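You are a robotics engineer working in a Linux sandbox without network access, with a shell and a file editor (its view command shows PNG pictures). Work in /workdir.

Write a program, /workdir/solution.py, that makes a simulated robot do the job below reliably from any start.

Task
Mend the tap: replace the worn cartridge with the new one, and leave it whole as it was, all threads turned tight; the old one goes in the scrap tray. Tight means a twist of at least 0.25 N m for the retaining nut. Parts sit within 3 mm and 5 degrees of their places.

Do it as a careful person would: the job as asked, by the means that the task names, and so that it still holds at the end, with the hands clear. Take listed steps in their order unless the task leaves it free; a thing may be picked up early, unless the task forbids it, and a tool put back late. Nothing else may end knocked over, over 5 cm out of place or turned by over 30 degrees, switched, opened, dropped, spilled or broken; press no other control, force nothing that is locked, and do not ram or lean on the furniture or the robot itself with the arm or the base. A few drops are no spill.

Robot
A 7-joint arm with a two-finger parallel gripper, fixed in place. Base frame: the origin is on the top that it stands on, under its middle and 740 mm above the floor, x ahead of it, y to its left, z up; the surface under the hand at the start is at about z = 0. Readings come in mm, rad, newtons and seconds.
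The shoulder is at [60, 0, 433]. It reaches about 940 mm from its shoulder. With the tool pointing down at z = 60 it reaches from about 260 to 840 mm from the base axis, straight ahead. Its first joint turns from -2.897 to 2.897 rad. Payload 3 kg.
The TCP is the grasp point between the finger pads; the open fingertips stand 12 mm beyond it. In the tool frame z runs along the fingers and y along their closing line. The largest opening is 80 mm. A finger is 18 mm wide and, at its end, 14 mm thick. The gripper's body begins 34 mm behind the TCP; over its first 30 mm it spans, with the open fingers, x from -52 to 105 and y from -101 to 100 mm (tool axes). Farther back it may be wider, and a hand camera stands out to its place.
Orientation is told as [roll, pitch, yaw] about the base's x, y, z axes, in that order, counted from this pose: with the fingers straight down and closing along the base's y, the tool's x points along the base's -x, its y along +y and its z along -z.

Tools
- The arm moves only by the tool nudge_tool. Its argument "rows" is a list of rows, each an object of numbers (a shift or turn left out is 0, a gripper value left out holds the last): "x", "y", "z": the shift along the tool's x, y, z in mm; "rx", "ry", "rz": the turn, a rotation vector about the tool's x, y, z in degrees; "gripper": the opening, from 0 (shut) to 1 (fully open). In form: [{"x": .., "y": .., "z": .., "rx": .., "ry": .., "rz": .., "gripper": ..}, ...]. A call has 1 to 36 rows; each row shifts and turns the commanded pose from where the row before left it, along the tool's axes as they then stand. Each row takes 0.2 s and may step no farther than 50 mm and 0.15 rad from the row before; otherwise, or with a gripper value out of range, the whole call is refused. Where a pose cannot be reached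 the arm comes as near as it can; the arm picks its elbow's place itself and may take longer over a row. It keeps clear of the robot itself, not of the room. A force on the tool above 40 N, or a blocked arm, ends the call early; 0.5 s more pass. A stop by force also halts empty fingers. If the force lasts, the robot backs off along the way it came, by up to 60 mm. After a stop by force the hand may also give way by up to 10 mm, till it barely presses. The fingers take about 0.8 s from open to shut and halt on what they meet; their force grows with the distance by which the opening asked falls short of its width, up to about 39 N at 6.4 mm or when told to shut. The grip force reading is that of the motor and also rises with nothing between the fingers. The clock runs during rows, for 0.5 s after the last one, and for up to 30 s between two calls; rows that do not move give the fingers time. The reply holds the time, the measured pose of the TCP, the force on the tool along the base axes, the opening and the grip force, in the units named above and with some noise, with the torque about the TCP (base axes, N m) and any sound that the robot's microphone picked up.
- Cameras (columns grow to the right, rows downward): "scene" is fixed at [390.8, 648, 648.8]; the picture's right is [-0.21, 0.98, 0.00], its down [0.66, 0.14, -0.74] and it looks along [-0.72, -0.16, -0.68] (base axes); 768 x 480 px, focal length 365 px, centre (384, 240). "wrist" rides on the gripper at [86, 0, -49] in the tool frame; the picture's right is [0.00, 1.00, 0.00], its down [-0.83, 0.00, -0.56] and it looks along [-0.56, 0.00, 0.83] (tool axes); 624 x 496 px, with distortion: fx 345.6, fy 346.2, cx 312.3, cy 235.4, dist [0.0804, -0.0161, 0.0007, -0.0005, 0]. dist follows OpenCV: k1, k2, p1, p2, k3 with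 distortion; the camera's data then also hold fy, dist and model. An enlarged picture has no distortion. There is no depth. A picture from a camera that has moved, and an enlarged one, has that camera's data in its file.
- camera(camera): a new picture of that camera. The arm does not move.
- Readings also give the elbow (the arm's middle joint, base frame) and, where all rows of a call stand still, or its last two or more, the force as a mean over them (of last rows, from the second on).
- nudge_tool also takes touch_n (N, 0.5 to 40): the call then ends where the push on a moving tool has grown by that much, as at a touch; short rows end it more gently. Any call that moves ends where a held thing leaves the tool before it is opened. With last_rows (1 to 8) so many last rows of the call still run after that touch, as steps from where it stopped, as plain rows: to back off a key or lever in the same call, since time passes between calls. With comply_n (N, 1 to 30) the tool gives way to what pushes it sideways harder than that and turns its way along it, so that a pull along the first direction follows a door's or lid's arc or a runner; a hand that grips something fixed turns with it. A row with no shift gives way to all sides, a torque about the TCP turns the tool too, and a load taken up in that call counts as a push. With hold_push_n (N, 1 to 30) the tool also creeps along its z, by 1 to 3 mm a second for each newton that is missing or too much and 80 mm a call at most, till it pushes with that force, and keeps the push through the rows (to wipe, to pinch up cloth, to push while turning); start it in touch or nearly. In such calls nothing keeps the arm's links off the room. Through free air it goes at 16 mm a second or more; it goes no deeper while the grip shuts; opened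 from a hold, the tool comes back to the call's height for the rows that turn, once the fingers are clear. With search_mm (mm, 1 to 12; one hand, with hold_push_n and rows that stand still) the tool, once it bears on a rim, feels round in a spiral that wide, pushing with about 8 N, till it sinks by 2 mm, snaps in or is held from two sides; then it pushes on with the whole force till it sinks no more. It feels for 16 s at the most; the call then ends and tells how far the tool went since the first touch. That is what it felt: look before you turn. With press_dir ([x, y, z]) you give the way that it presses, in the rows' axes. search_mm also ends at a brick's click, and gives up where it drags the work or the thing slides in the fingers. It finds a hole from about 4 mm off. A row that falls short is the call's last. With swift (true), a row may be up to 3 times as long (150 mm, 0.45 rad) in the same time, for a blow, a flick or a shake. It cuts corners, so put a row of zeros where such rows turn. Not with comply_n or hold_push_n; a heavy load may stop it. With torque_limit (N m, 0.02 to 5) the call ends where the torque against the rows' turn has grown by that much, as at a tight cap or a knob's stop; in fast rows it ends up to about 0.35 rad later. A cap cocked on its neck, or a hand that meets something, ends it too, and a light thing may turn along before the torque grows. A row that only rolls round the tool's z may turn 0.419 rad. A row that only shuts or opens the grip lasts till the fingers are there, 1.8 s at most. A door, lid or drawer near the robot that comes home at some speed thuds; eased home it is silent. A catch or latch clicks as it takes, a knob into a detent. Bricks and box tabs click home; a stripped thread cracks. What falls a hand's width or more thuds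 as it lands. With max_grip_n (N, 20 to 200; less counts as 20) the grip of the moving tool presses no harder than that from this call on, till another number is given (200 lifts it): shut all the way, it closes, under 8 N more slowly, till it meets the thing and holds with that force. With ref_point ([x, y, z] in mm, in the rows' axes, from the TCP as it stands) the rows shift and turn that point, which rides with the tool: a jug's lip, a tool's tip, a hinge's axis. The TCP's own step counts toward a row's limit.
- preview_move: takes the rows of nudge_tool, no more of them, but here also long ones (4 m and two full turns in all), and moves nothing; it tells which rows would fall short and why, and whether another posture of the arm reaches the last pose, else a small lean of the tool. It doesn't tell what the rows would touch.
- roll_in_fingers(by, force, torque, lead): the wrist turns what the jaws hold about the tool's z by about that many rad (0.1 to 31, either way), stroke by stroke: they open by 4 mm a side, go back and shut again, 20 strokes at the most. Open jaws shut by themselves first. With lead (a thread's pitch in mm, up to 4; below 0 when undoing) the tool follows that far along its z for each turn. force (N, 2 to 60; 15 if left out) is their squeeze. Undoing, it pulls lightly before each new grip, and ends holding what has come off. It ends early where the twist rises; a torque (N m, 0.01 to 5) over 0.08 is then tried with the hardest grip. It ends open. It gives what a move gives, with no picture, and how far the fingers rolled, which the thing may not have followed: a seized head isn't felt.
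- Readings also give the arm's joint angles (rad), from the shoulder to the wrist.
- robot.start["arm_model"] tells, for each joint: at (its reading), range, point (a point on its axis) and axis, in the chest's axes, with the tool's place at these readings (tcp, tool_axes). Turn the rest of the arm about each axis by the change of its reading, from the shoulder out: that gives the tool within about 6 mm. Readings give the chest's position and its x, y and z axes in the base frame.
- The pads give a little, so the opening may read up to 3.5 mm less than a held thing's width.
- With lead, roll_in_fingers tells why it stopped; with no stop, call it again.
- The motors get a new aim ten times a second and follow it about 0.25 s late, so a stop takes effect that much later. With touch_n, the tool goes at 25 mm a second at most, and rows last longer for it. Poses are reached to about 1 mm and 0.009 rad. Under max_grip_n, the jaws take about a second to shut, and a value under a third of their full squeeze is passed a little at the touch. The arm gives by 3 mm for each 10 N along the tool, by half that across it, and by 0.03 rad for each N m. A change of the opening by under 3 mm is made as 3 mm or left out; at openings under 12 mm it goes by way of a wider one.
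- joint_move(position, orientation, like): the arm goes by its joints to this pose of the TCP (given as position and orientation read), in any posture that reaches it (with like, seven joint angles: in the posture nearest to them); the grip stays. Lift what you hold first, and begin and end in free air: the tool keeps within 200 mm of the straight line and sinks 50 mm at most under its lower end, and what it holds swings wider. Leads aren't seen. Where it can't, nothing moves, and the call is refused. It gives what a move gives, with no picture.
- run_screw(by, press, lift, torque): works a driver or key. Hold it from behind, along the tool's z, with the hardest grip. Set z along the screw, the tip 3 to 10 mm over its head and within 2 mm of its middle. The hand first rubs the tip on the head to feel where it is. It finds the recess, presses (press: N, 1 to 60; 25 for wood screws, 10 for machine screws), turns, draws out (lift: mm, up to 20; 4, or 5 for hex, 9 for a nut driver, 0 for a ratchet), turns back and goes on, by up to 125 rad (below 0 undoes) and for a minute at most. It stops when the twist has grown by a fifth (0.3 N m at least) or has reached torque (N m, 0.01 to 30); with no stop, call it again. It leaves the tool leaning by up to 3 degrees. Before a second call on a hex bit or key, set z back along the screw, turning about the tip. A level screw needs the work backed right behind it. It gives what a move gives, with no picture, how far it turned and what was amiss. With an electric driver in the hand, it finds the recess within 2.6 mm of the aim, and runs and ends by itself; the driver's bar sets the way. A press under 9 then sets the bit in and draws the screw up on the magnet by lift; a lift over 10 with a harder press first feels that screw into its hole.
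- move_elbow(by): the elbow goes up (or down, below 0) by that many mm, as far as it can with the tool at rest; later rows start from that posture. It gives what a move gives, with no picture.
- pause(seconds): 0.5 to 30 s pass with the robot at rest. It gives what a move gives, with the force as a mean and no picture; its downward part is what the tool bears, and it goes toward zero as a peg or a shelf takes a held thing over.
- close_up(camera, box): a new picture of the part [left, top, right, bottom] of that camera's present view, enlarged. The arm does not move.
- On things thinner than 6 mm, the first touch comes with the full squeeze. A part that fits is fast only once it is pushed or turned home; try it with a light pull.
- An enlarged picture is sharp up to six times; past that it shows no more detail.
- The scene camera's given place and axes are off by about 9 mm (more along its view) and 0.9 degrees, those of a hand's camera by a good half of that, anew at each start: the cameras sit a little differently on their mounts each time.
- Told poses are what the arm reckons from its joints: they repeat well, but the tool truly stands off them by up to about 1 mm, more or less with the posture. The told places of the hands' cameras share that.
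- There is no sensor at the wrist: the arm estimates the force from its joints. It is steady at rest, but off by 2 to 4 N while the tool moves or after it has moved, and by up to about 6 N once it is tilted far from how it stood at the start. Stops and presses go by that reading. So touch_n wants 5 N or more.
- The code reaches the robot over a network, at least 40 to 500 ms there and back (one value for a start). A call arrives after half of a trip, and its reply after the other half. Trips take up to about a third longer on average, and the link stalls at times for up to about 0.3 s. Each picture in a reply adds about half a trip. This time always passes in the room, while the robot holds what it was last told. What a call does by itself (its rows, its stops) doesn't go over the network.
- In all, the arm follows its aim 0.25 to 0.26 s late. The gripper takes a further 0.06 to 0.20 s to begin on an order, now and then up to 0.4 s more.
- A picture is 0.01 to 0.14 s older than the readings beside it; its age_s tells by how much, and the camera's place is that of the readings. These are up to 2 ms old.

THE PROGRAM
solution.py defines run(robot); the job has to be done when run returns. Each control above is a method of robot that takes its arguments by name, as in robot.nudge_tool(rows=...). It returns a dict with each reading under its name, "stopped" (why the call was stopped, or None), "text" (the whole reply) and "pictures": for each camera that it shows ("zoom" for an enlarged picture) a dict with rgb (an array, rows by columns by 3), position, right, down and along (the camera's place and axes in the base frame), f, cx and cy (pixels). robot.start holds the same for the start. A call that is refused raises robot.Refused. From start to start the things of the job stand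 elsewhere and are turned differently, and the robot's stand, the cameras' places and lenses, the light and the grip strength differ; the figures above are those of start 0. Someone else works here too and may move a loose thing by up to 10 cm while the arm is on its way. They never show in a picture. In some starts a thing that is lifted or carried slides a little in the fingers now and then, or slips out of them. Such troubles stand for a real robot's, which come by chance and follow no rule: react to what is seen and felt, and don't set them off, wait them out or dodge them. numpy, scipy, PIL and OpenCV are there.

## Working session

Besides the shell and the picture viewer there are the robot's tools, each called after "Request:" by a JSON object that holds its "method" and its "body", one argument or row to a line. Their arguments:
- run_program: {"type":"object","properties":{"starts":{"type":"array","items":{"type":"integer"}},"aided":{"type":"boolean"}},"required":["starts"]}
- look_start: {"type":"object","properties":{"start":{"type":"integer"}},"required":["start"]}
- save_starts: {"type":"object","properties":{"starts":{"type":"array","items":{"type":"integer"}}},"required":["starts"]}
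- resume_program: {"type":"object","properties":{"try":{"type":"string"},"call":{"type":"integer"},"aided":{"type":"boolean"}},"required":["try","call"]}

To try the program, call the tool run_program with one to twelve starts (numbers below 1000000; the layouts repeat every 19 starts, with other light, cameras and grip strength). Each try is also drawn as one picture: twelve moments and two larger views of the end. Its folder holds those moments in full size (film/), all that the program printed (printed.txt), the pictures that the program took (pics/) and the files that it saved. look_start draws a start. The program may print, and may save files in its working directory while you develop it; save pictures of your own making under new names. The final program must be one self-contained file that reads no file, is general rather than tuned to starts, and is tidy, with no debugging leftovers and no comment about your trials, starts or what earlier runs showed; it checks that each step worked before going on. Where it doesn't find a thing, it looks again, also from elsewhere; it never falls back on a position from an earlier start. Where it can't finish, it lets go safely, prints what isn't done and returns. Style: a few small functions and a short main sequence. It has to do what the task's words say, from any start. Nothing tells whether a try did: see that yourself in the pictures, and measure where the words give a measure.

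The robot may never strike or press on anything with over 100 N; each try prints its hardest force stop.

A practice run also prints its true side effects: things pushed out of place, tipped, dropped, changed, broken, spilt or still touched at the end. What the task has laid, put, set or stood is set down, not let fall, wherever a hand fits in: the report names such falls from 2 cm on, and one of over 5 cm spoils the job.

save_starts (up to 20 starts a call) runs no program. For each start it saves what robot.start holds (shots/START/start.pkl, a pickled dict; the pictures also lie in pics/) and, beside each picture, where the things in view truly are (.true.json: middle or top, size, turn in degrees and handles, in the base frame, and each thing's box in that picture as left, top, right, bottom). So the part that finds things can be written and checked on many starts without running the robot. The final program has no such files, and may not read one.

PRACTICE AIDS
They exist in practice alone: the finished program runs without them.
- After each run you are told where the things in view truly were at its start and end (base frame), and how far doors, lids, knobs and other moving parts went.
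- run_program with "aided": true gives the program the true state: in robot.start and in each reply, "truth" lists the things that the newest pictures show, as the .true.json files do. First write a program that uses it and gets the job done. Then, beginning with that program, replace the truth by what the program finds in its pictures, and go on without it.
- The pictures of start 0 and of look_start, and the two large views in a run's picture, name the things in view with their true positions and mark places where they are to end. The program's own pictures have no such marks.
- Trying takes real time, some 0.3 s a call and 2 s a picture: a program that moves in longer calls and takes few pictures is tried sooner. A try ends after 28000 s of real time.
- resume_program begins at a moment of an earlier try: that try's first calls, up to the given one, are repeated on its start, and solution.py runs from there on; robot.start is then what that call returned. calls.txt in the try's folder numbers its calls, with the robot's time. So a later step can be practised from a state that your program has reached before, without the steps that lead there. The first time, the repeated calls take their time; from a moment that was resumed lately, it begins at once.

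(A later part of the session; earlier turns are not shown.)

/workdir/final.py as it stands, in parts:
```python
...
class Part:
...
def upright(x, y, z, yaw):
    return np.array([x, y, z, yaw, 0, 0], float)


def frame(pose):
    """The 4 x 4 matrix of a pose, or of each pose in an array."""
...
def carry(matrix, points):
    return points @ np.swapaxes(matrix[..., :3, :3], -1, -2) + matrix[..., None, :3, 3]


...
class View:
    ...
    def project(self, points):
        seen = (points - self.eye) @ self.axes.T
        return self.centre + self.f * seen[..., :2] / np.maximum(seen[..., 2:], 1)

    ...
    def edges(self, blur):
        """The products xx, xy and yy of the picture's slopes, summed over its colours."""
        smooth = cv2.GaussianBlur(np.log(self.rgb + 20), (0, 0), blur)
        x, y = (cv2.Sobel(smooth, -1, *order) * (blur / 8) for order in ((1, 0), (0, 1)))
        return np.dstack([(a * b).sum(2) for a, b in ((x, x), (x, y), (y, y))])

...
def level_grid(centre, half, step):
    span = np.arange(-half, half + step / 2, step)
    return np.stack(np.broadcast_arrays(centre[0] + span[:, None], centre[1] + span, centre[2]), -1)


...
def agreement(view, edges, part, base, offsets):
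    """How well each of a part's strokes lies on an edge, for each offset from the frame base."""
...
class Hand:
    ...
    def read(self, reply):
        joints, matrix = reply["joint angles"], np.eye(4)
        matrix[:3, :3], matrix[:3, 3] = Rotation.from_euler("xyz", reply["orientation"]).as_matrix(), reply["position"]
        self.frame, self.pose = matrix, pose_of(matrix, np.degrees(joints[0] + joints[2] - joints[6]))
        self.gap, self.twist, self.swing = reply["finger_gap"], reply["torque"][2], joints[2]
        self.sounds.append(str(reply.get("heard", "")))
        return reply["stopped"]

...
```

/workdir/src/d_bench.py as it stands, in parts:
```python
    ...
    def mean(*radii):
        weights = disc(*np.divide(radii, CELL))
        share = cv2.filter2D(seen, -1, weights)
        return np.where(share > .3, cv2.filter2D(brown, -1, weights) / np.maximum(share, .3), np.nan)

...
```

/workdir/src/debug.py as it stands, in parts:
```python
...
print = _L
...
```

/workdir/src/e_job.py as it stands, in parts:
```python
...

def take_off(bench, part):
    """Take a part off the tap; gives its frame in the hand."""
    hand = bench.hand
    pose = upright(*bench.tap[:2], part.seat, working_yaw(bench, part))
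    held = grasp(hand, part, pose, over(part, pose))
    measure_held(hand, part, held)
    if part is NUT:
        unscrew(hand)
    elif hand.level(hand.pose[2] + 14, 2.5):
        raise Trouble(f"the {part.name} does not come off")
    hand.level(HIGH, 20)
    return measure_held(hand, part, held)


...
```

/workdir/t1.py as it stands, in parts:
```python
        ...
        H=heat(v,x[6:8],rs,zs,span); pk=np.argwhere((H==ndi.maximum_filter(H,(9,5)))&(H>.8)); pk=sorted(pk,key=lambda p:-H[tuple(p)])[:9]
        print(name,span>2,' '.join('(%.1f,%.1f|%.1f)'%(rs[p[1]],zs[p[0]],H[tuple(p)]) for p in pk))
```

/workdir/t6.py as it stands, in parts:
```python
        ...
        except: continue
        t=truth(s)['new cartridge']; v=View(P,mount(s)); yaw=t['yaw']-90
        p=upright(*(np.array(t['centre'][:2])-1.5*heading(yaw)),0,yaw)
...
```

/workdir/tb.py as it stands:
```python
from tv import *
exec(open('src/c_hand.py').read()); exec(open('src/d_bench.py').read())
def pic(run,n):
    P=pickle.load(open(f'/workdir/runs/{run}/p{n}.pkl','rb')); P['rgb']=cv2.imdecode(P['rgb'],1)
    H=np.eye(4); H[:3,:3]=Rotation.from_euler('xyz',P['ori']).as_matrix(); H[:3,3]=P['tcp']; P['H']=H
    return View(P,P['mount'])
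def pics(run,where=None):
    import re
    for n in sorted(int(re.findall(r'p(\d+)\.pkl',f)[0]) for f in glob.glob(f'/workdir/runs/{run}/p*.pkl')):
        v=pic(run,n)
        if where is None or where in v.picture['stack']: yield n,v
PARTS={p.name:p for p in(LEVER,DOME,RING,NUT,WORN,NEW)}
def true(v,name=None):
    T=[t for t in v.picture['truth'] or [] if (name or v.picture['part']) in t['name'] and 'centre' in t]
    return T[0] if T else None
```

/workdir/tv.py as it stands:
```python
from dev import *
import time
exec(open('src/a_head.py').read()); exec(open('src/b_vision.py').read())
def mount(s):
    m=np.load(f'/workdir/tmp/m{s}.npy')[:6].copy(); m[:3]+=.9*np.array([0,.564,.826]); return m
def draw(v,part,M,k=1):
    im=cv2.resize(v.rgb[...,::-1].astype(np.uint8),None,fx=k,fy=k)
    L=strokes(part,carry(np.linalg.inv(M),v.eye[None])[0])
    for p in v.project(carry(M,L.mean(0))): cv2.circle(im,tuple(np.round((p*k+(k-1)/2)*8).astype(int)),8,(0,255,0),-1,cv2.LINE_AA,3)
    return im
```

```bash
cd /workdir; cat > t5.py <<'E'
from tb import *
import re
for s in (19, 21, 28, 40, 41, 42, 43, 44, 46, 48, 49, 50):
    r=f'022_start{s}'; line=''; last=None
    for n,v in pics(r,'inhand'):
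        t=true(v,'new cartridge'); P=v.picture
        if t: line+=' %s%s'%(' '.join(map(str,carry(np.linalg.inv(P['H']),np.array([t['centre']]))[0].round().astype(int))),' t%d;'%t['tilt'] if t['tilt'] else ';')
        else: line+=' ?%.0f;'%P['gap']
    print(s,line)
for s in (43,50):
    L=open(f'runs/022_start{s}/log.txt').read(); L=L[L.index('ZERO')-200:L.index('END')]
    out=''; p0=None
    for l in L.split('\n')[1:]:
        m=re.search(r'nudge_\d+ +\[(.*?)\]',l)
        if m:
            p=np.array(m.group(1).split(),float)
            if p0 is None: p0=p
            d=carry(np.linalg.inv(frame(upright(*p0[:4]))),p[None,:3])[0]*[-1,1,-1]; out+=' (%.1f %.1f %.1f)'%tuple(d)
        else: out+='\n'+l.split()[-1] if l.split() else ''
    print(out)
E
python3 t5.py; for s in 28 40; do grep -B8 -A1 DROPPED runs/022_start$s/log.txt | cut -c1-220; done; grep -c "OFF\|stopped\|out of reach" runs/022*/log.txt | tr '\n' ' '
```

```text
19  -2 0 -5; -3 0 -6; -2 0 -5; -3 0 -5; -2 0 -5; -3 0 -5; -2 0 -5; -2 0 -6; -2 0 -5; -2 0 -5 t1; -3 0 -5; -2 0 -6;
21  0 0 -5; 0 -1 -5; 1 0 -5; 0 0 -4; 1 0 -4; 1 -1 -5; 1 0 -4; 0 -1 -5; 1 1 -4; 1 0 -4; 1 0 -4; 0 0 -4;
28  1 2 -5; 1 2 -5;
40  -1 0 -5;
41  -1 1 -5; -1 1 -5; -1 1 -5; 0 1 -5; -1 1 -5; -1 1 -5; -1 1 -6; -1 1 -4; -1 2 -5; -1 1 -5; -1 1 -5 t1; -2 1 -6;
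42  -1 1 -4; -2 1 -3; -2 2 -3; -2 2 -4; -1 1 -3; -2 2 -3; -2 1 -3; -2 1 -4; -2 2 -4; -2 1 -3; -2 2 -4; -2 2 -3 t1;
43  0 1 -4; -1 1 -3; 0 1 -3; 0 1 -4; 0 1 -4; 0 1 -4; -1 1 -4; 0 1 -4; -1 1 -3; -1 2 -4; -1 1 -4; -1 1 -4;
44  0 -1 -5; 0 -1 -5; 1 -1 -5; 0 -1 -5; 1 -1 -5; 0 -1 -5; 0 -1 -5; 1 -1 -5; 1 -1 -4; 0 -1 -4; 0 -2 -4; 0 -1 -5;
46  1 1 -5; 1 1 -5; 0 0 -5; 1 1 -5; 1 1 -6; 0 1 -5; 1 2 -6; 1 1 -5; 1 1 -6; 1 1 -5; 1 2 -6; 0 1 -5;
48  0 1 -5; -1 1 -4; -1 0 -5; 0 1 -5; 0 0 -5; 0 0 -5; 0 0 -5; 0 1 -4; -1 0 -5; 0 1 -4; 0 0 -5; 1 1 -5;
49  -2 1 -4; -3 2 -4; -2 2 -5; -2 1 -4; -2 2 -5; -3 2 -5; -1 2 -5; -4 2 -4; -2 2 -4; -3 2 -5; -2 2 -4; -2 2 -5;
50  -1 0 -4; -1 -1 -4; -1 -1 -4; -1 0 -4; -1 0 -4; -1 0 -5; -1 0 -4; -1 0 -4; -1 0 -4; -1 0 -5; -1 -1 -4; -1 0 -5;

pic (-0.0 0.0 -0.0)
ZERO (-0.1 -0.0 0.1) (-0.1 -0.0 0.1) (-0.1 -0.0 0.1) (-0.1 -0.0 0.1) (-0.1 -0.0 0.1)
STEPS (1.0 0.5 -0.1) (1.6 -0.6 -0.0) (1.6 -0.6 -0.0) (1.9 0.0 0.1) (1.9 0.0 0.2) (1.4 -0.6 0.2) (1.4 -0.6 0.2) (0.6 0.2 0.2) (0.6 0.2 0.2) (0.6 0.2 0.2) (-0.0 1.0 0.4) (-0.0 1.0 0.5) (-0.0 1.0 0.5) (0.2 0.5 0.4) (0.2 0.7 0.5) (0.8 -0.3 0.3)
DOWN (0.6 -0.3 2.8) (0.8 -0.3 5.7) (0.8 -0.3 7.7) (0.7 -0.2 10.6) (0.5 -0.4 13.1) (0.6 -0.7 15.7) (0.7 -0.5 18.2) (0.6 -0.5 20.6)
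DOWNFAST (1.1 -0.2 30.9) (0.9 -0.5 41.0) (0.8 -0.5 51.1) (1.2 -0.6 61.0)
69.2

pic (-0.0 0.0 -0.0)
ZERO (0.0 0.2 0.3) (0.1 0.2 0.3) (0.1 0.2 0.3) (0.0 0.2 0.3) (0.1 0.2 0.3)
STEPS (0.9 0.8 0.3) (0.9 0.9 0.4) (0.9 0.8 0.4) (2.0 0.9 0.5) (2.0 0.9 0.5) (1.0 0.7 0.6) (1.1 0.6 0.5) (0.4 0.3 0.3) (0.1 0.3 0.4) (0.6 1.5 0.5) (0.6 1.5 0.5) (0.2 2.4 0.5) (0.8 1.4 0.5) (0.8 1.4 0.5) (0.8 1.4 0.5) (0.1 0.6 0.5)
DOWN (0.2 0.7 3.3) (-0.1 0.5 5.8) (-0.1 0.5 8.0) (0.6 0.6 10.5) (0.6 0.7 13.4) (0.7 0.5 16.1) (0.5 0.2 18.5) (0.5 0.3 21.8)
DOWNFAST (0.6 0.3 31.6) (0.8 0.4 41.2) (0.9 0.3 51.3) (0.6 0.1 61.2)
72.2
 101.9   #73 nudge_1  [686.9 513.8  41.4 219.2  15.3 -19.6] F [-1.3, 1.6, -0.3] Tz -0.2 gap 53.0 q3 0.3  
 103.5   #74 nudge_2  [686.8 513.9  41.5 219.2  15.6 -19.5] F [-1.0, 0.9, -0.1] Tz -0.22 gap 33.8 q3 0.3  
 103.5  < grasp = M[ 16.81   0.   -37.84 160.78  -0.48 -24.87]
 103.5  #75 pic
 103.5  < free_spot(new cartridge, [369.18 209.44   0.   -45.     0.     0.  ]) = [400.    30.     0.    50.04   0.     0.  ]
 105.2  #76 nudge_2  [686.9 513.6  79.8 219.2  15.6 -19.5] F [-0.1, 0.6, -1.5] Tz -0.21 gap 33.7 q3 0.3  
 105.2  #77 pic | cartridge [689.0, 513.0, 75.0] y28 t0 z38.0
 107.0  #78 nudge_3  [686.8 513.6 149.6 219.2  15.6 -19.5] F [-0.2, 1.9, -0.9] Tz -0.35 gap 0.0 q3 0.3 stopped in row 3: the held thing left the tool; the commanded pose is now the measured one 
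 107.0  DROPPED
 109.0  #79 nudge_2  [687.  513.7 149.9 219.2  15.6 -19.5] F [-0.2, 1.9, -1.0] Tz -0.36 gap 79.6 q3 0.3  
  95.5   #73 pic
  98.8   #74 nudge_2 {'touch_n': 10} [ 668.3 -182.7   44.6   49.9   -0.2   -0.1] F [1.4, -0.3, 2.1] Tz 0.17 gap 53.0 q3 0.1  
  99.8   #75 nudge_1  [ 668.4 -182.5   41.5   49.9   -0.2   -0.1] F [-0.5, -1.8, 3.2] Tz 0.14 gap 53.0 q3 0.1  
 101.3   #76 nudge_2  [ 668.5 -182.5   41.7   49.9   -0.2   -0.1] F [-0.4, -1.9, 2.8] Tz 0.15 gap 33.9 q3 0.1  
 101.3  < grasp = M[   0.1     0.    -41.5  -176.54    0.17   -0.11]
 101.3  #77 pic | cartridge [668.0, -183.0, 37.0] y-41 t0 z0.0
 101.3  < free_spot(new cartridge, [ 360.04 -265.32    0.    -89.98    0.      0.  ]) = [ 205.  -300.     0.   -19.2    0.     0. ]
 103.2  #78 nudge_2  [ 668.3 -182.6   79.2   49.9   -0.2   -0.1] F [0.2, 0.1, 1.6] Tz 0.28 gap 8.6 q3 0.1 stopped in row 2: the held thing left the tool; the commanded pose is now the measured one 
 103.2  DROPPED
 105.2  #79 nudge_2  [ 668.5 -182.6   79.2   49.9   -0.2   -0.1] F [0.1, 0.5, 1.9] Tz 0.29 gap 79.6 q3 0.1  
runs/022_start19/log.txt:2 runs/022_start21/log.txt:1 runs/022_start28/log.txt:2 runs/022_start40/log.txt:4 runs/022_start41/log.txt:2 runs/022_start42/log.txt:1 runs/022_start43/log.txt:3 runs/022_start44/log.txt:3 runs/022_start46/log.txt:4 runs/022_start48/log.txt:7 runs/022_start49/log.txt:8 runs/022_start50/log.txt:5 
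```

```bash
cd /workdir
grep -n "q3 0.7" -A2 runs/021_start19/log.txt | tail -8 | cut -c1-170; cat runs/022*/log.txt | grep "stopped\|out of reach" | grep -v "move_e\|left the tool" | cut -c1-260 | head -8
cat > t6.py <<'E'
from tb import *
def heat(v,c,z0,rs,zs,span):
    J=v.edges(1.); a0=np.arctan2(*(v.eye[:2]-c)[::-1]); th=a0+np.linspace(-span,span,80)
    H=np.zeros((len(zs),len(rs)))
    for i,z in enumerate(zs):
        f=lambda t:v.project(np.stack(np.broadcast_arrays(c[0]+rs[:,None]*np.cos(t),c[1]+rs[:,None]*np.sin(t),z+z0),-1))
        u=f(th).astype(np.float32); t=f(th+.01)-u; t/=np.linalg.norm(t,axis=-1,keepdims=True)
        j=cv2.remap(J,u,None,cv2.INTER_LINEAR)
        gt=np.maximum(0,j[...,0]*t[...,0]**2+2*j[...,1]*t[...,0]*t[...,1]+j[...,2]*t[...,1]**2); gn=np.maximum(0,j[...,0]+j[...,2]-gt)
        H[i]=np.log((gn+1e-4)/(gt+1e-4)).mean(1)
    return H
def report(name,items,zr,rr):
    rs=np.arange(*rr,.1); zs=np.arange(*zr,.15)
    for span in (1.1,np.pi):
        H=np.mean([heat(v,c,z0,rs,zs,span) for v,c,z0 in items],0)
        pk=np.argwhere((H==ndimage.maximum_filter(H,(7,5)))&(H>.8)); pk=sorted(pk,key=lambda p:-H[tuple(p)])[:9]
        print(name,len(items),span>2,' '.join('(%.1f,%.1f|%.1f)'%(rs[p[1]],zs[p[0]],H[tuple(p)]) for p in pk))
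import re
items={k:[] for k in PARTS}
for r in ('021_start19','021_start21','021_start26','021_start28'):
    L=open(f'runs/{r}/log.txt').read(); c=np.array(re.search(r'calibrate = \[(.*?)\]',L).group(1).split(),float)[:2]
    for n,v in pics(r,'take_off'):
        p=PARTS[v.picture['part']]
        if v.picture['tcp'][2]<225 or 'grasp' in v.picture['stack']: items[p.name].append((v,c,p.seat))
for k,p in PARTS.items():
    if items[k]: report(k,items[k],(-3,p.outline[-1][1]+3),(10,p.radius+1.5))
# cartridge: axis from silhouettes in all views
its=[]
for s in (19,21,40,41,42,43,44,46,48,50):
    r=f'022_start{s}'; vs=[v for n,v in pics(r) if v.picture['part']=='new cartridge' and ('grasp' in v.picture['stack'] or v.picture['stack'][1]=='locate') and v.f>500]
    c=np.array(re.search(r'locate = \[(.*?)\]',open(f'runs/{r}/log.txt').read()).group(1).split(),float)[:2]
    vs=vs[-2:]; E=[v.edges(1.5) for v in vs]; sil=Part('s',((17.4,8),(17.4,37),(12.1,37.01),(12.1,52)),((12.1,52.5),(17.3,39.3)),0,0,0)
    g=level_grid([0,0,0],2,.1).reshape(-1,3); o=np.pad(g,((0,0),(0,3)))
    S=sum(agreement(v,e,sil,frame(upright(*c,0,0)),o).mean(1) for v,e in zip(vs,E)); c=c+g[np.argmax(S)][:2]
    its+=[(v,c,0) for v in vs]
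report('new',its,(-3,56),(10,19))
E
time python3 t6.py
```

```text
218: 231.5     #130 nudge_2  [113.8 360.2 142.5 217.2  -0.3  -0. ] F [0.5, -0.6, -0.1] Tz -0.08 gap 61.4 q3 0.7  
219- 234.1     #131 nudge_9  [114.6 360.6 142.7  36.6  -0.1   0.3] F [-0.5, -0.5, -1.2] Tz 0.04 gap 61.4 q3 0.1  
220- 235.2     #132 nudge_1  [113.6 360.2 141.5  37.2  -0.2   0.2] F [-0.4, 0.2, 0.2] Tz -0.02 gap 61.4 q3 0.1  
--
222: 239.4    #134 nudge_9  [113.8 360.4 141.8 217.6   0.1   0.2] F [0.8, 1.4, 5.1] Tz 0.12 gap 48.4 q3 0.7  
223: 242.1    #135 nudge_9 {'touch_n': 8} [113.7 360.8 149.3 217.   -0.1   0.2] F [-1.5, 0.5, -0.6] Tz -0.09 gap 48.4 q3 0.7  
224- 244.1   #136 nudge_5  [113.5 359.8 234.7 217.1   0.    0.2] F [1.4, -1.0, -2.0] Tz -0.21 gap 48.4 q3 1.9  
225- 244.1   > measure_held(retaining nut, M[ -0.31   0.   -27.3   -0.29  -0.     0.17])
  30.7  #26 nudge_8  [ 385.9 -123.1  387.6  -20.9    0.1    0.5] F [0.3, -1.1, 1.0] Tz -0.06 gap 80.1 q3 0.5 stopped in row 8: the arm was blocked (upper arm on something outside); the commanded pose is now the measured {'the upper arm leant on so': '', 'harde
lever 8 False (20.7,-2.0|4.0) (22.1,0.7|3.7) (20.8,19.8|2.6) (21.5,16.2|2.3) (22.9,19.8|1.9) (19.9,15.1|1.7) (16.1,13.8|1.5) (16.5,14.2|1.5) (15.6,14.5|1.3)
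lever 8 True (22.2,18.4|2.3) (21.0,19.8|2.3) (22.3,1.0|1.5) (20.5,-2.3|1.5) (21.7,16.5|1.5) (21.3,-1.1|1.4) (19.1,17.5|1.3) (19.5,18.0|1.3) (20.3,14.4|1.3)
dome 8 False (17.7,45.0|4.1) (11.8,40.9|3.7) (13.0,41.4|3.2) (28.1,-0.2|3.2) (27.7,0.4|2.9) (13.5,42.9|2.9) (25.7,40.3|2.9) (13.2,42.6|2.9) (20.5,45.0|2.9)
dome 8 True (17.7,45.0|3.2) (12.1,41.2|2.6) (25.8,40.5|2.4) (13.0,41.4|2.3) (20.5,45.0|2.1) (15.7,41.4|2.0) (16.4,43.2|1.7) (27.9,33.3|1.7) (15.7,42.6|1.6)
limiter ring 8 False (12.0,9.0|5.0) (16.3,8.2|2.9) (16.1,0.3|2.7) (15.7,9.1|2.6) (13.7,6.3|2.1) (12.6,5.4|2.1) (13.1,5.8|2.1) (10.8,10.0|1.6) (12.1,6.3|1.4)
limiter ring 8 True (12.1,9.1|3.3) (16.5,8.5|2.1) (15.7,9.1|2.0) (11.0,10.2|1.5) (14.2,10.8|1.5) (15.4,7.3|1.3) (16.6,0.9|1.3) (13.6,7.5|1.2) (14.3,6.9|1.1)
retaining nut 8 False (12.7,28.0|4.2) (24.8,0.9|4.2) (24.2,28.2|3.9) (24.7,-2.4|2.4) (26.3,-3.0|2.2) (25.1,6.7|1.1) (24.8,6.3|1.1) (10.0,17.2|1.0) (19.6,21.0|1.0)
retaining nut 8 True (24.3,28.2|3.4) (12.9,28.2|2.5) (24.8,0.7|1.8) (10.6,26.7|1.2) (24.8,-2.1|1.1) (25.8,29.5|1.0)
worn cartridge 8 False (16.8,24.0|3.7) (18.0,24.7|3.4) (18.9,24.0|3.2) (16.8,22.2|3.1) (17.5,22.8|3.1) (18.9,22.8|2.9) (17.3,20.5|2.8) (18.9,21.1|2.7) (18.2,19.6|2.7)
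worn cartridge 8 True (17.5,25.2|1.8) (18.5,25.2|1.7) (16.8,23.5|1.6) (18.9,24.0|1.5) (12.0,53.5|1.5) (17.6,22.9|1.5) (18.8,22.6|1.3) (15.7,21.9|1.3) (11.1,54.4|1.3)
new 20 False (12.1,40.0|4.9) (17.5,3.6|4.3) (17.4,7.8|3.9) (17.1,-0.3|3.3) (12.1,53.1|3.0) (17.1,40.5|1.8) (11.1,54.1|1.4) (18.1,48.9|1.0)
new 20 True (12.0,52.9|2.6) (12.1,40.0|2.5) (17.0,40.0|2.2) (17.7,4.0|2.0) (17.3,7.5|1.8) (17.6,1.0|1.7) (16.2,-2.3|1.5) (11.2,54.3|1.4) (14.9,46.0|1.1)
real	0m32.620s
user	0m32.327s
sys	0m0.420s
```

```bash
cd /workdir; f=$(grep -l "upper arm" runs/022*/log.txt); echo $f; grep -B14 -A6 "upper arm" $f | grep "#" | grep -v pic| cut -c1-330; d=$(dirname $f); sed -n 24,27p $d/calls.txt | cut -c1-300; ls $d | grep -v pkl; ls $d/film
```

```text
runs/022_start46/log.txt
  19.5   #19 nudge_4  [ 406.7 -192.2  249.3   97.2   -0.1   -0.2] F [0.3, -0.3, 0.1] Tz 0.02 gap 80.1 q3 0.3  
  21.2   #21 nudge_5  [ 412.4 -260.8  205.   132.4    0.1    0.3] F [0.2, -1.0, -1.0] Tz -0.07 gap 80.1 q3 0.2  
  22.2  #23 nudge_1  [ 412.5 -260.8  235.1  132.2    0.1    0.3] F [0.4, -0.8, -0.4] Tz -0.12 gap 80.1 q3 0.2  
  27.6  #24 nudge_24  [ 240.6 -299.3  389.4  -59.1   -0.3    0. ] F [0.3, -1.0, -0.9] Tz 0.0 gap 80.1 q3 0.3  
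  30.7  #26 nudge_8  [ 385.9 -123.1  387.6  -20.9    0.1    0.5] F [0.3, -1.1, 1.0] Tz -0.06 gap 80.1 q3 0.5 stopped in row 8: the arm was blocked (upper arm on something outside); the commanded pose is now the measured {'the upper arm leant on so': '', 'hardest press of base, tr': '58 N'}
  32.2  #27 move_e0 {'by': 150} [ 385.8 -123.1  387.3  -20.9    0.1    0.5] F [0.9, -0.2, 1.2] Tz -0.05 gap 80.1 q3 0.1  {'out of reach, approached ': 'row 1', 'hardest press of base, tr': '58 N'}
  33.1  #28 nudge_2  [398.4 -89.3 389.8 -14.9  -0.1   0.3] F [0.0, -0.7, -0.9] Tz -0.05 gap 80.1 q3 0.1  {'hardest press of base, tr': '58 N'}
  37.9  #30 nudge_20  [ 540.5 -360.3  389.9  143.2    0.5   -0.2] F [0.2, -0.9, 0.0] Tz -0.04 gap 80.1 q3 -0.3  {'hardest press of base, tr': '58 N'}
  42.1  #32 nudge_17  [ 410.9 -263.2  289.1    7.9   -0.6    0. ] F [0.3, -0.1, 0.0] Tz 0.02 gap 80.1 q3 -0.4  {'hardest press of base, tr': '58 N'}
24 27.6 s nudge_tool
25 27.6 s close_up
26 30.7 s nudge_tool
27 32.2 s move_elbow
calls.txt
film
film.png
log.txt
pics
printed.txt
solution.py
00_0s.png
01_11s.png
02_16s.png
03_28s.png
04_42s.png
05_54s.png
06_60s.png
07_71s.png
08_85s.png
09_97s.png
10_104s.png
11_113s.png
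```

```bash
cd /workdir; python3 - <<'E'
import cv2,numpy as np
a=[cv2.imread(f'runs/022_start46/film/{n}.png') for n in('03_28s','04_42s')]
print(a[0].shape); cv2.imwrite('tmp/a.png',np.hstack(a))
E
grep "#" runs/022_start46/log.txt | grep -v pic | head -14 | cut -c1-140
```

```text
(400, 640, 3)
   1.9   #1 nudge_6  [ 301.3 -252.5  390.   -46.4   -0.2    0.1] F [1.1, -2.0, 0.8] Tz -0.1 gap 80.1 q3 0.1  
   4.2   #4 nudge_7  [ 406.3 -267.1  329.5    7.5    0.    -0.1] F [0.8, -0.4, 0.5] Tz -0.1 gap 80.1 q3 0.0  
   5.0   #5 nudge_1  [ 405.5 -266.9  330.4    7.5    0.1    0. ] F [0.5, -0.2, 0.1] Tz -0.18 gap 80.1 q3 0.0  
   6.5   #7 nudge_4  [ 482.1 -258.   249.9    7.1    0.1    0.1] F [0.7, -0.4, 0.0] Tz -0.16 gap 80.1 q3 0.1  
   9.6   #9 nudge_12  [ 471.3 -257.   300.3  -83.1    0.2   -0.4] F [0.5, 0.1, -0.8] Tz -0.03 gap 80.1 q3 -0.0  
  10.9   #11 nudge_3  [ 408.7 -263.7  230.5  -82.3   -0.1    0.2] F [0.6, -1.7, 0.2] Tz -0.01 gap 80.1 q3 -0.1  
  12.9   #13 nudge_6  [ 407.3 -262.3  204.7  -37.6   -0.     0.2] F [0.4, -1.2, 0.2] Tz -0.15 gap 80.1 q3 -0.0  
  16.0   #15 nudge_12  [ 407.4 -263.2  230.4   52.3    0.1   -0.1] F [0.1, -0.7, -1.4] Tz -0.18 gap 80.1 q3 0.1  
  18.0   #17 nudge_6  [ 472.3 -257.7  300.    97.5   -0.     0. ] F [-0.8, -0.8, -0.2] Tz 0.01 gap 80.1 q3 0.1  
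  19.5   #19 nudge_4  [ 406.7 -192.2  249.3   97.2   -0.1   -0.2] F [0.3, -0.3, 0.1] Tz 0.02 gap 80.1 q3 0.3  
  21.2   #21 nudge_5  [ 412.4 -260.8  205.   132.4    0.1    0.3] F [0.2, -1.0, -1.0] Tz -0.07 gap 80.1 q3 0.2  
  22.2  #23 nudge_1  [ 412.5 -260.8  235.1  132.2    0.1    0.3] F [0.4, -0.8, -0.4] Tz -0.12 gap 80.1 q3 0.2  
  27.6  #24 nudge_24  [ 240.6 -299.3  389.4  -59.1   -0.3    0. ] F [0.3, -1.0, -0.9] Tz 0.0 gap 80.1 q3 0.3  
  30.7  #26 nudge_8  [ 385.9 -123.1  387.6  -20.9    0.1    0.5] F [0.3, -1.1, 1.0] Tz -0.06 gap 80.1 q3 0.5 stopped in row 8: the arm was b
```

View /workdir/tmp/a.png

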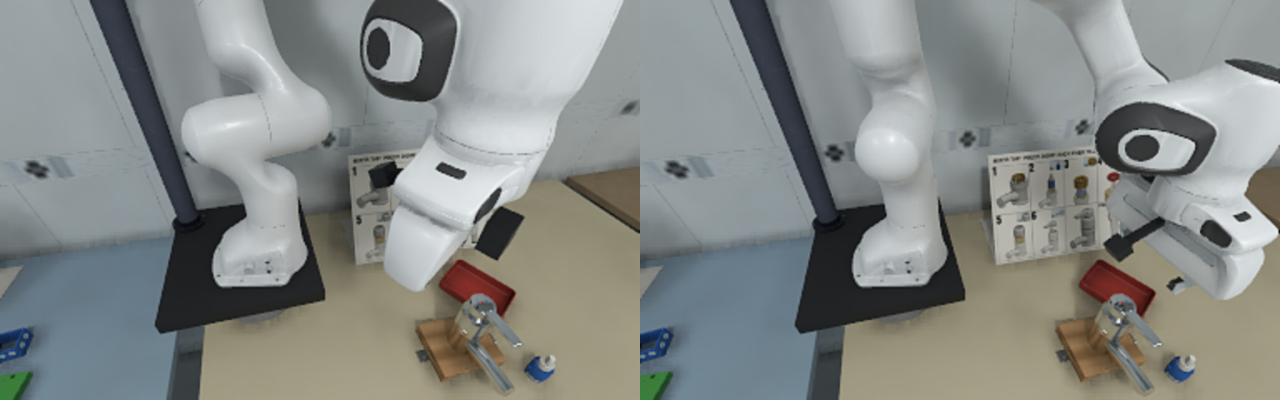

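```bash
cd /workdir; ls; cat src/a_head.py src/b_vision.py
```

```text
__pycache__
build.sh
cal.py
dev.py
exp.py
exp2.py
final.py
lib0.py
lib1.py
mont.py
montage.py
pics
runs
shots
solution.py
src
start0
t1.py
t2.py
t3.py
t4.py
t5.py
t6.py
tb.py
tmp
topview.py
tv.py
x1.py
"""Mend the mixer tap: strip it, swap the cartridge and build it up again.

Lengths are in mm and angles in degrees. A pose is (x, y, z, yaw, lean_x, lean_y) in the
base frame. A part's frame lies in the middle of its foot, z up, x toward its rib or handle.
The hand's frame lies in the TCP, z up the fingers, x the way that its camera looks.
"""
from dataclasses import dataclass
from itertools import product

import cv2
import numpy as np
from scipy import ndimage
from scipy.optimize import least_squares
from scipy.spatial.transform import Rotation


@dataclass(eq=False)
class Part:
    name: str
    outline: tuple      # (radius, height) of its round body, from the foot up
    rims: tuple         # (radius, height) of the circles that show as edges
    grip: float         # height of the TCP over its foot when it is held
    entry: float        # height of its foot where it enters its close fit on the tap
    seat: float         # height of its foot when it is home
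    boxes: tuple = ()   # corners of its square pieces
    dots: tuple = ()    # middles of its printed dots

    @property
    def radius(self):
        return self.outline[0][0]

    @property
    def height(self):
        return max([self.outline[-1][1]] + [high[2] for _, high in self.boxes])


LEVER = Part("lever", ((22.3, 0), (22.3, 18.5), (13, 23.3), (0, 24.5)), ((22.3, .5), (22.3, 18.5)),
             grip=14, entry=163, seat=151, dots=((0, -4, 25.1), (0, 4, 25.1)))
DOME = Part("dome", ((28, 0), (28, 32.5), (25.85, 40.2), (20.5, 44.5)),
            ((28, 0), (28, 32.5), (25.85, 40.2), (20.5, 44.5), (17.75, 44.5)), grip=30, entry=136, seat=104)
RING = Part("limiter ring", ((16.3, 0), (16.3, 8.4), (15.85, 9)), ((16.3, 0), (15.85, 9), (13.05, 9)),
            grip=14, entry=145, seat=136)
NUT = Part("retaining nut", ((24.9, 0), (24.9, 27.3), (24.3, 28)), ((24.8, .4), (24.3, 28), (13, 28)),
           grip=27, entry=122, seat=108)
CARTRIDGE = dict(outline=((17.5, 0), (17.5, 41), (12, 41.01), (12, 53)),
                 rims=((17.5, 0), (17.5, 3), (17.5, 6), (17.4, 41), (12, 41), (12, 53)),
                 boxes=(((-4.5, -4.5, 53), (4.5, 4.5, 74)), ((17, -2.5, 0), (20.5, 2.5, 22))),
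                 grip=43.5, entry=117, seat=92)
WORN, NEW = Part("worn cartridge", **CARTRIDGE), Part("new cartridge", **CARTRIDGE)


class Trouble(Exception):
    """A step did not work and cannot be put right."""


# ---------------------------------------------------------------- geometry

def wrap(angle):
    return (angle + 180) % 360 - 180


def heading(angle):
    return np.stack([np.cos(np.radians(angle)), np.sin(np.radians(angle))], -1)


def bearing(vector):
    return np.degrees(np.arctan2(vector[..., 1], vector[..., 0]))


def upright(x, y, z, yaw):
    return np.array([x, y, z, yaw, 0, 0], float)


def frame(pose):
    """The 4 x 4 matrix of a pose, or of each pose in an array."""
    pose = np.asarray(pose, float)
    lean = Rotation.from_rotvec(pose[..., [4, 5, 5]] * [1, 1, 0], degrees=True)
    yaw = Rotation.from_rotvec(pose[..., [3, 3, 3]] * [0, 0, 1], degrees=True)
    matrix = np.zeros(pose.shape[:-1] + (4, 4))
    matrix[..., :3, :3], matrix[..., :3, 3], matrix[..., 3, 3] = (lean * yaw).as_matrix(), pose[..., :3], 1
    return matrix


def pose_of(matrix, near_yaw):
    """The pose of a 4 x 4 matrix, with its yaw counted within half a turn of near_yaw."""
    up = matrix[:3, 2]
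    lean = np.array([-up[1], up[0], 0]) / np.sinc(np.arccos(np.clip(up[2], -1, 1)) / np.pi)
    yaw = bearing(Rotation.from_rotvec(-lean).apply(matrix[:3, 0]))
    return np.r_[matrix[:3, 3], near_yaw + wrap(yaw - near_yaw), np.degrees(lean[:2])]


def carry(matrix, points):
    return points @ np.swapaxes(matrix[..., :3, :3], -1, -2) + matrix[..., None, :3, 3]


# ---------------------------------------------------------------- pictures

class View:
    """A picture of the hand's camera, with the error of its mount (shift, turn) taken out."""

    def __init__(self, picture, mount):
        self.picture, self.rgb, self.f = picture, picture["rgb"].astype(np.float32), picture["f"]
        self.centre = np.array([picture["cx"], picture["cy"]])
        self.remount(mount)

    def remount(self, mount):
        told = np.array([self.picture[axis] for axis in ("right", "down", "along")], float)
        self.eye = np.array(self.picture["position"]) + mount[:3] @ told
        self.axes = Rotation.from_rotvec(mount[3:], degrees=True).as_matrix() @ told
        return self

    def project(self, points):
        seen = (points - self.eye) @ self.axes.T
        return self.centre + self.f * seen[..., :2] / np.maximum(seen[..., 2:], 1)

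    def scale(self, point):
        """Pixels to the mm at a point."""
        return self.f / ((point - self.eye) @ self.axes[2])

    def sample(self, image, points, outside=0):
        pixels = self.project(points).astype(np.float32)
        return cv2.remap(image, pixels, None, cv2.INTER_LINEAR, borderValue=(outside,) * 4)

    def edges(self, blur):
        """The products xx, xy and yy of the picture's slopes, summed over its colours."""
        smooth = cv2.GaussianBlur(np.log(self.rgb + 20), (0, 0), blur)
        x, y = (cv2.Sobel(smooth, -1, *order) * (blur / 8) for order in ((1, 0), (0, 1)))
        return np.dstack([(a * b).sum(2) for a, b in ((x, x), (x, y), (y, y))])

    def tints(self):
        """Red over green and green over blue, as logarithms: shade hardly changes them."""
        return -np.diff(np.log(cv2.GaussianBlur(self.rgb, (0, 0), 1) + 4), axis=2)


def level_grid(centre, half, step):
    span = np.arange(-half, half + step / 2, step)
    return np.stack(np.broadcast_arrays(centre[0] + span[:, None], centre[1] + span, centre[2]), -1)


def disc(outer, inner=-1):
    """A filter that takes the mean between two radii, given in cells."""
    distance = np.hypot(*np.mgrid[-int(outer):int(outer) + 1, -int(outer):int(outer) + 1])
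    inside = (distance <= outer) & (distance > inner)
    return (inside / inside.sum()).astype(np.float32)


def peaks(score, apart, least):
    """Cells of the local maxima above least, the best first."""
    cells = np.argwhere((score == ndimage.maximum_filter(score, apart)) & (score > least))
    return cells[np.argsort(-score[tuple(cells.T)])]


def dot_middle(colour, cell, step):
    """The middle of a dot to a fraction of a cell, from a circle fitted to its edge."""
    rays, radii = heading(np.arange(0, 360, 10)), np.arange(1.2, 3.3, .05)
    for _ in range(3):
        along = ndimage.map_coordinates(colour, (cell + rays[:, None] * radii[:, None] / step).T, order=1)
        fall = np.clip(-np.diff(along, axis=0), 0, None) ** 3 + 1e-9
        edge = (radii[1:] + radii[:-1]) / 2 @ fall / fall.sum(0)
        circle = least_squares(lambda c: rays @ c[:2] + c[2] - edge, [0, 0, 2.2], loss="soft_l1", f_scale=.05)
        cell = cell + circle.x[:2] / step
    return cell


def find_dots(view, centre, half):
    """The lever's red and blue dot on the level of centre, or None."""
    step = .2 if half < 40 else .4
    grid = level_grid(centre, half, step)
    red, green, blue = cv2.split(cv2.GaussianBlur(view.sample(view.rgb, grid), (0, 0), 1))
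    colours, found = (red - (green + blue) / 2, blue - (red + green) / 2), []
    for colour in colours:
        around = cv2.dilate(colour, np.uint8(disc(3.9 / step, 3.4 / step) > 0))
        score = cv2.filter2D(colour, -1, disc(1.8 / step)) - around
        found.append([(score[tuple(cell)], cell) for cell in peaks(score, int(3 / step), 10)[:20]])
    pairs = [(min(a, b), p, q) for (a, p), (b, q) in product(*found) if abs(np.hypot(*(p - q)) * step - 8) < 1.5]
    if not pairs:
        return None
    cells = max(pairs, key=lambda pair: pair[0])[1:]
    return np.array([grid[0, 0] + np.r_[dot_middle(colour, cell, step) * step, 0]
                     for colour, cell in zip(colours, cells)])


# ---------------------------------------------------------------- fitting a part's edges to a picture

def hidden(part, points, eye):
    """Which points of a part its own body hides from the eye (all in the part's frame)."""
    rays = eye - points
    steps = np.r_[np.arange(1, 10), np.arange(10, 70, 3)][:, None, None]
    on_ray = points + steps * rays / np.linalg.norm(rays, axis=1, keepdims=True)
    radii, heights = np.array(part.outline).T
    solid = np.hypot(on_ray[..., 0], on_ray[..., 1]) < np.interp(on_ray[..., 2], heights, radii, 0, 0) - .15
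    for low, high in np.array(part.boxes):
        solid |= ((on_ray > low + .15) & (on_ray < high - .15)).all(-1)
    return solid.any(0)


def strokes(part, eye):
    """Short lines (from, to) along the edges of a part that the eye can see, in the part's frame."""
    def circle(middle, radius):
        return middle + radius * np.pad(heading(np.linspace(0, 360, int(3 * radius) + 20)), ((0, 0), (0, 1)))

    lines = [circle([0, 0, z], radius) for radius, z in part.rims] + [circle(dot, 2.2) for dot in part.dots]
    for ((radius, low), (upper, high)), side in product(zip(part.outline, part.outline[1:]), (-1, 1)):
        if radius == upper and radius < np.hypot(*eye[:2]):
            x, y = radius * heading(bearing(eye) + side * np.degrees(np.arccos(radius / np.hypot(*eye[:2]))))
            lines.append(np.linspace([x, y, low], [x, y, high], int(high - low) // 2 + 1))
    for box in part.boxes:
        corners = np.array(list(product(*zip(*box))))
        lines += [np.linspace(a, b, 8)[1:-1] for a, b in product(corners, corners)
                  if (a != b).sum() == 1 and (a <= b).all()]
    pairs = np.concatenate([np.stack([line[:-1], line[1:]]) for line in lines], 1)
    return pairs[:, ~hidden(part, pairs.mean(0), eye)]


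def agreement(view, edges, part, base, offsets):
    """How well each of a part's strokes lies on an edge, for each offset from the frame base."""
    middle = base @ frame(offsets.mean(0))
    lines = strokes(part, carry(np.linalg.inv(middle), view.eye[None])[0])
    x, y = np.diff(view.project(carry(middle, lines)), axis=0)[0].T
    xx, xy, yy = cv2.split(view.sample(edges, carry(base @ frame(offsets), lines.mean(0))))
    along = np.maximum(xx * x * x + 2 * xy * x * y + yy * y * y, 0) / (x * x + y * y + 1e-9)
    return np.log((np.maximum(xx + yy - along, 0) + 1e-4) / (along + 1e-4))


def fit(view, part, pose, spread):
    """Refine a part's pose within spread (in its own axes); gives its frame and how well it fits."""
    base = frame(pose) @ frame([0, 0, part.grip, 0, 0, 0])
    lower, spread = frame([0, 0, -part.grip, 0, 0, 0]), np.array(spread, float)
    scale, chance = view.scale(base[:3, 3]), np.random.default_rng(0)
    offsets = chance.normal(0, spread / 2, (1500, 6))
    for blur in np.repeat([.9, .5, .3, .2], 4):
        edges = view.edges(max(1, blur * scale))
        poses = np.array([pose_of(m, 0) for m in frame(offsets) @ lower])
        scores = agreement(view, edges, part, base, poses).mean(1)
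        best = offsets[np.argsort(-scores)[:25]]
        offsets = chance.multivariate_normal(best.mean(0), 2 * np.cov(best.T), 300, check_valid="ignore")
    return base @ frame(best.mean(0)) @ lower, scores.max()
```

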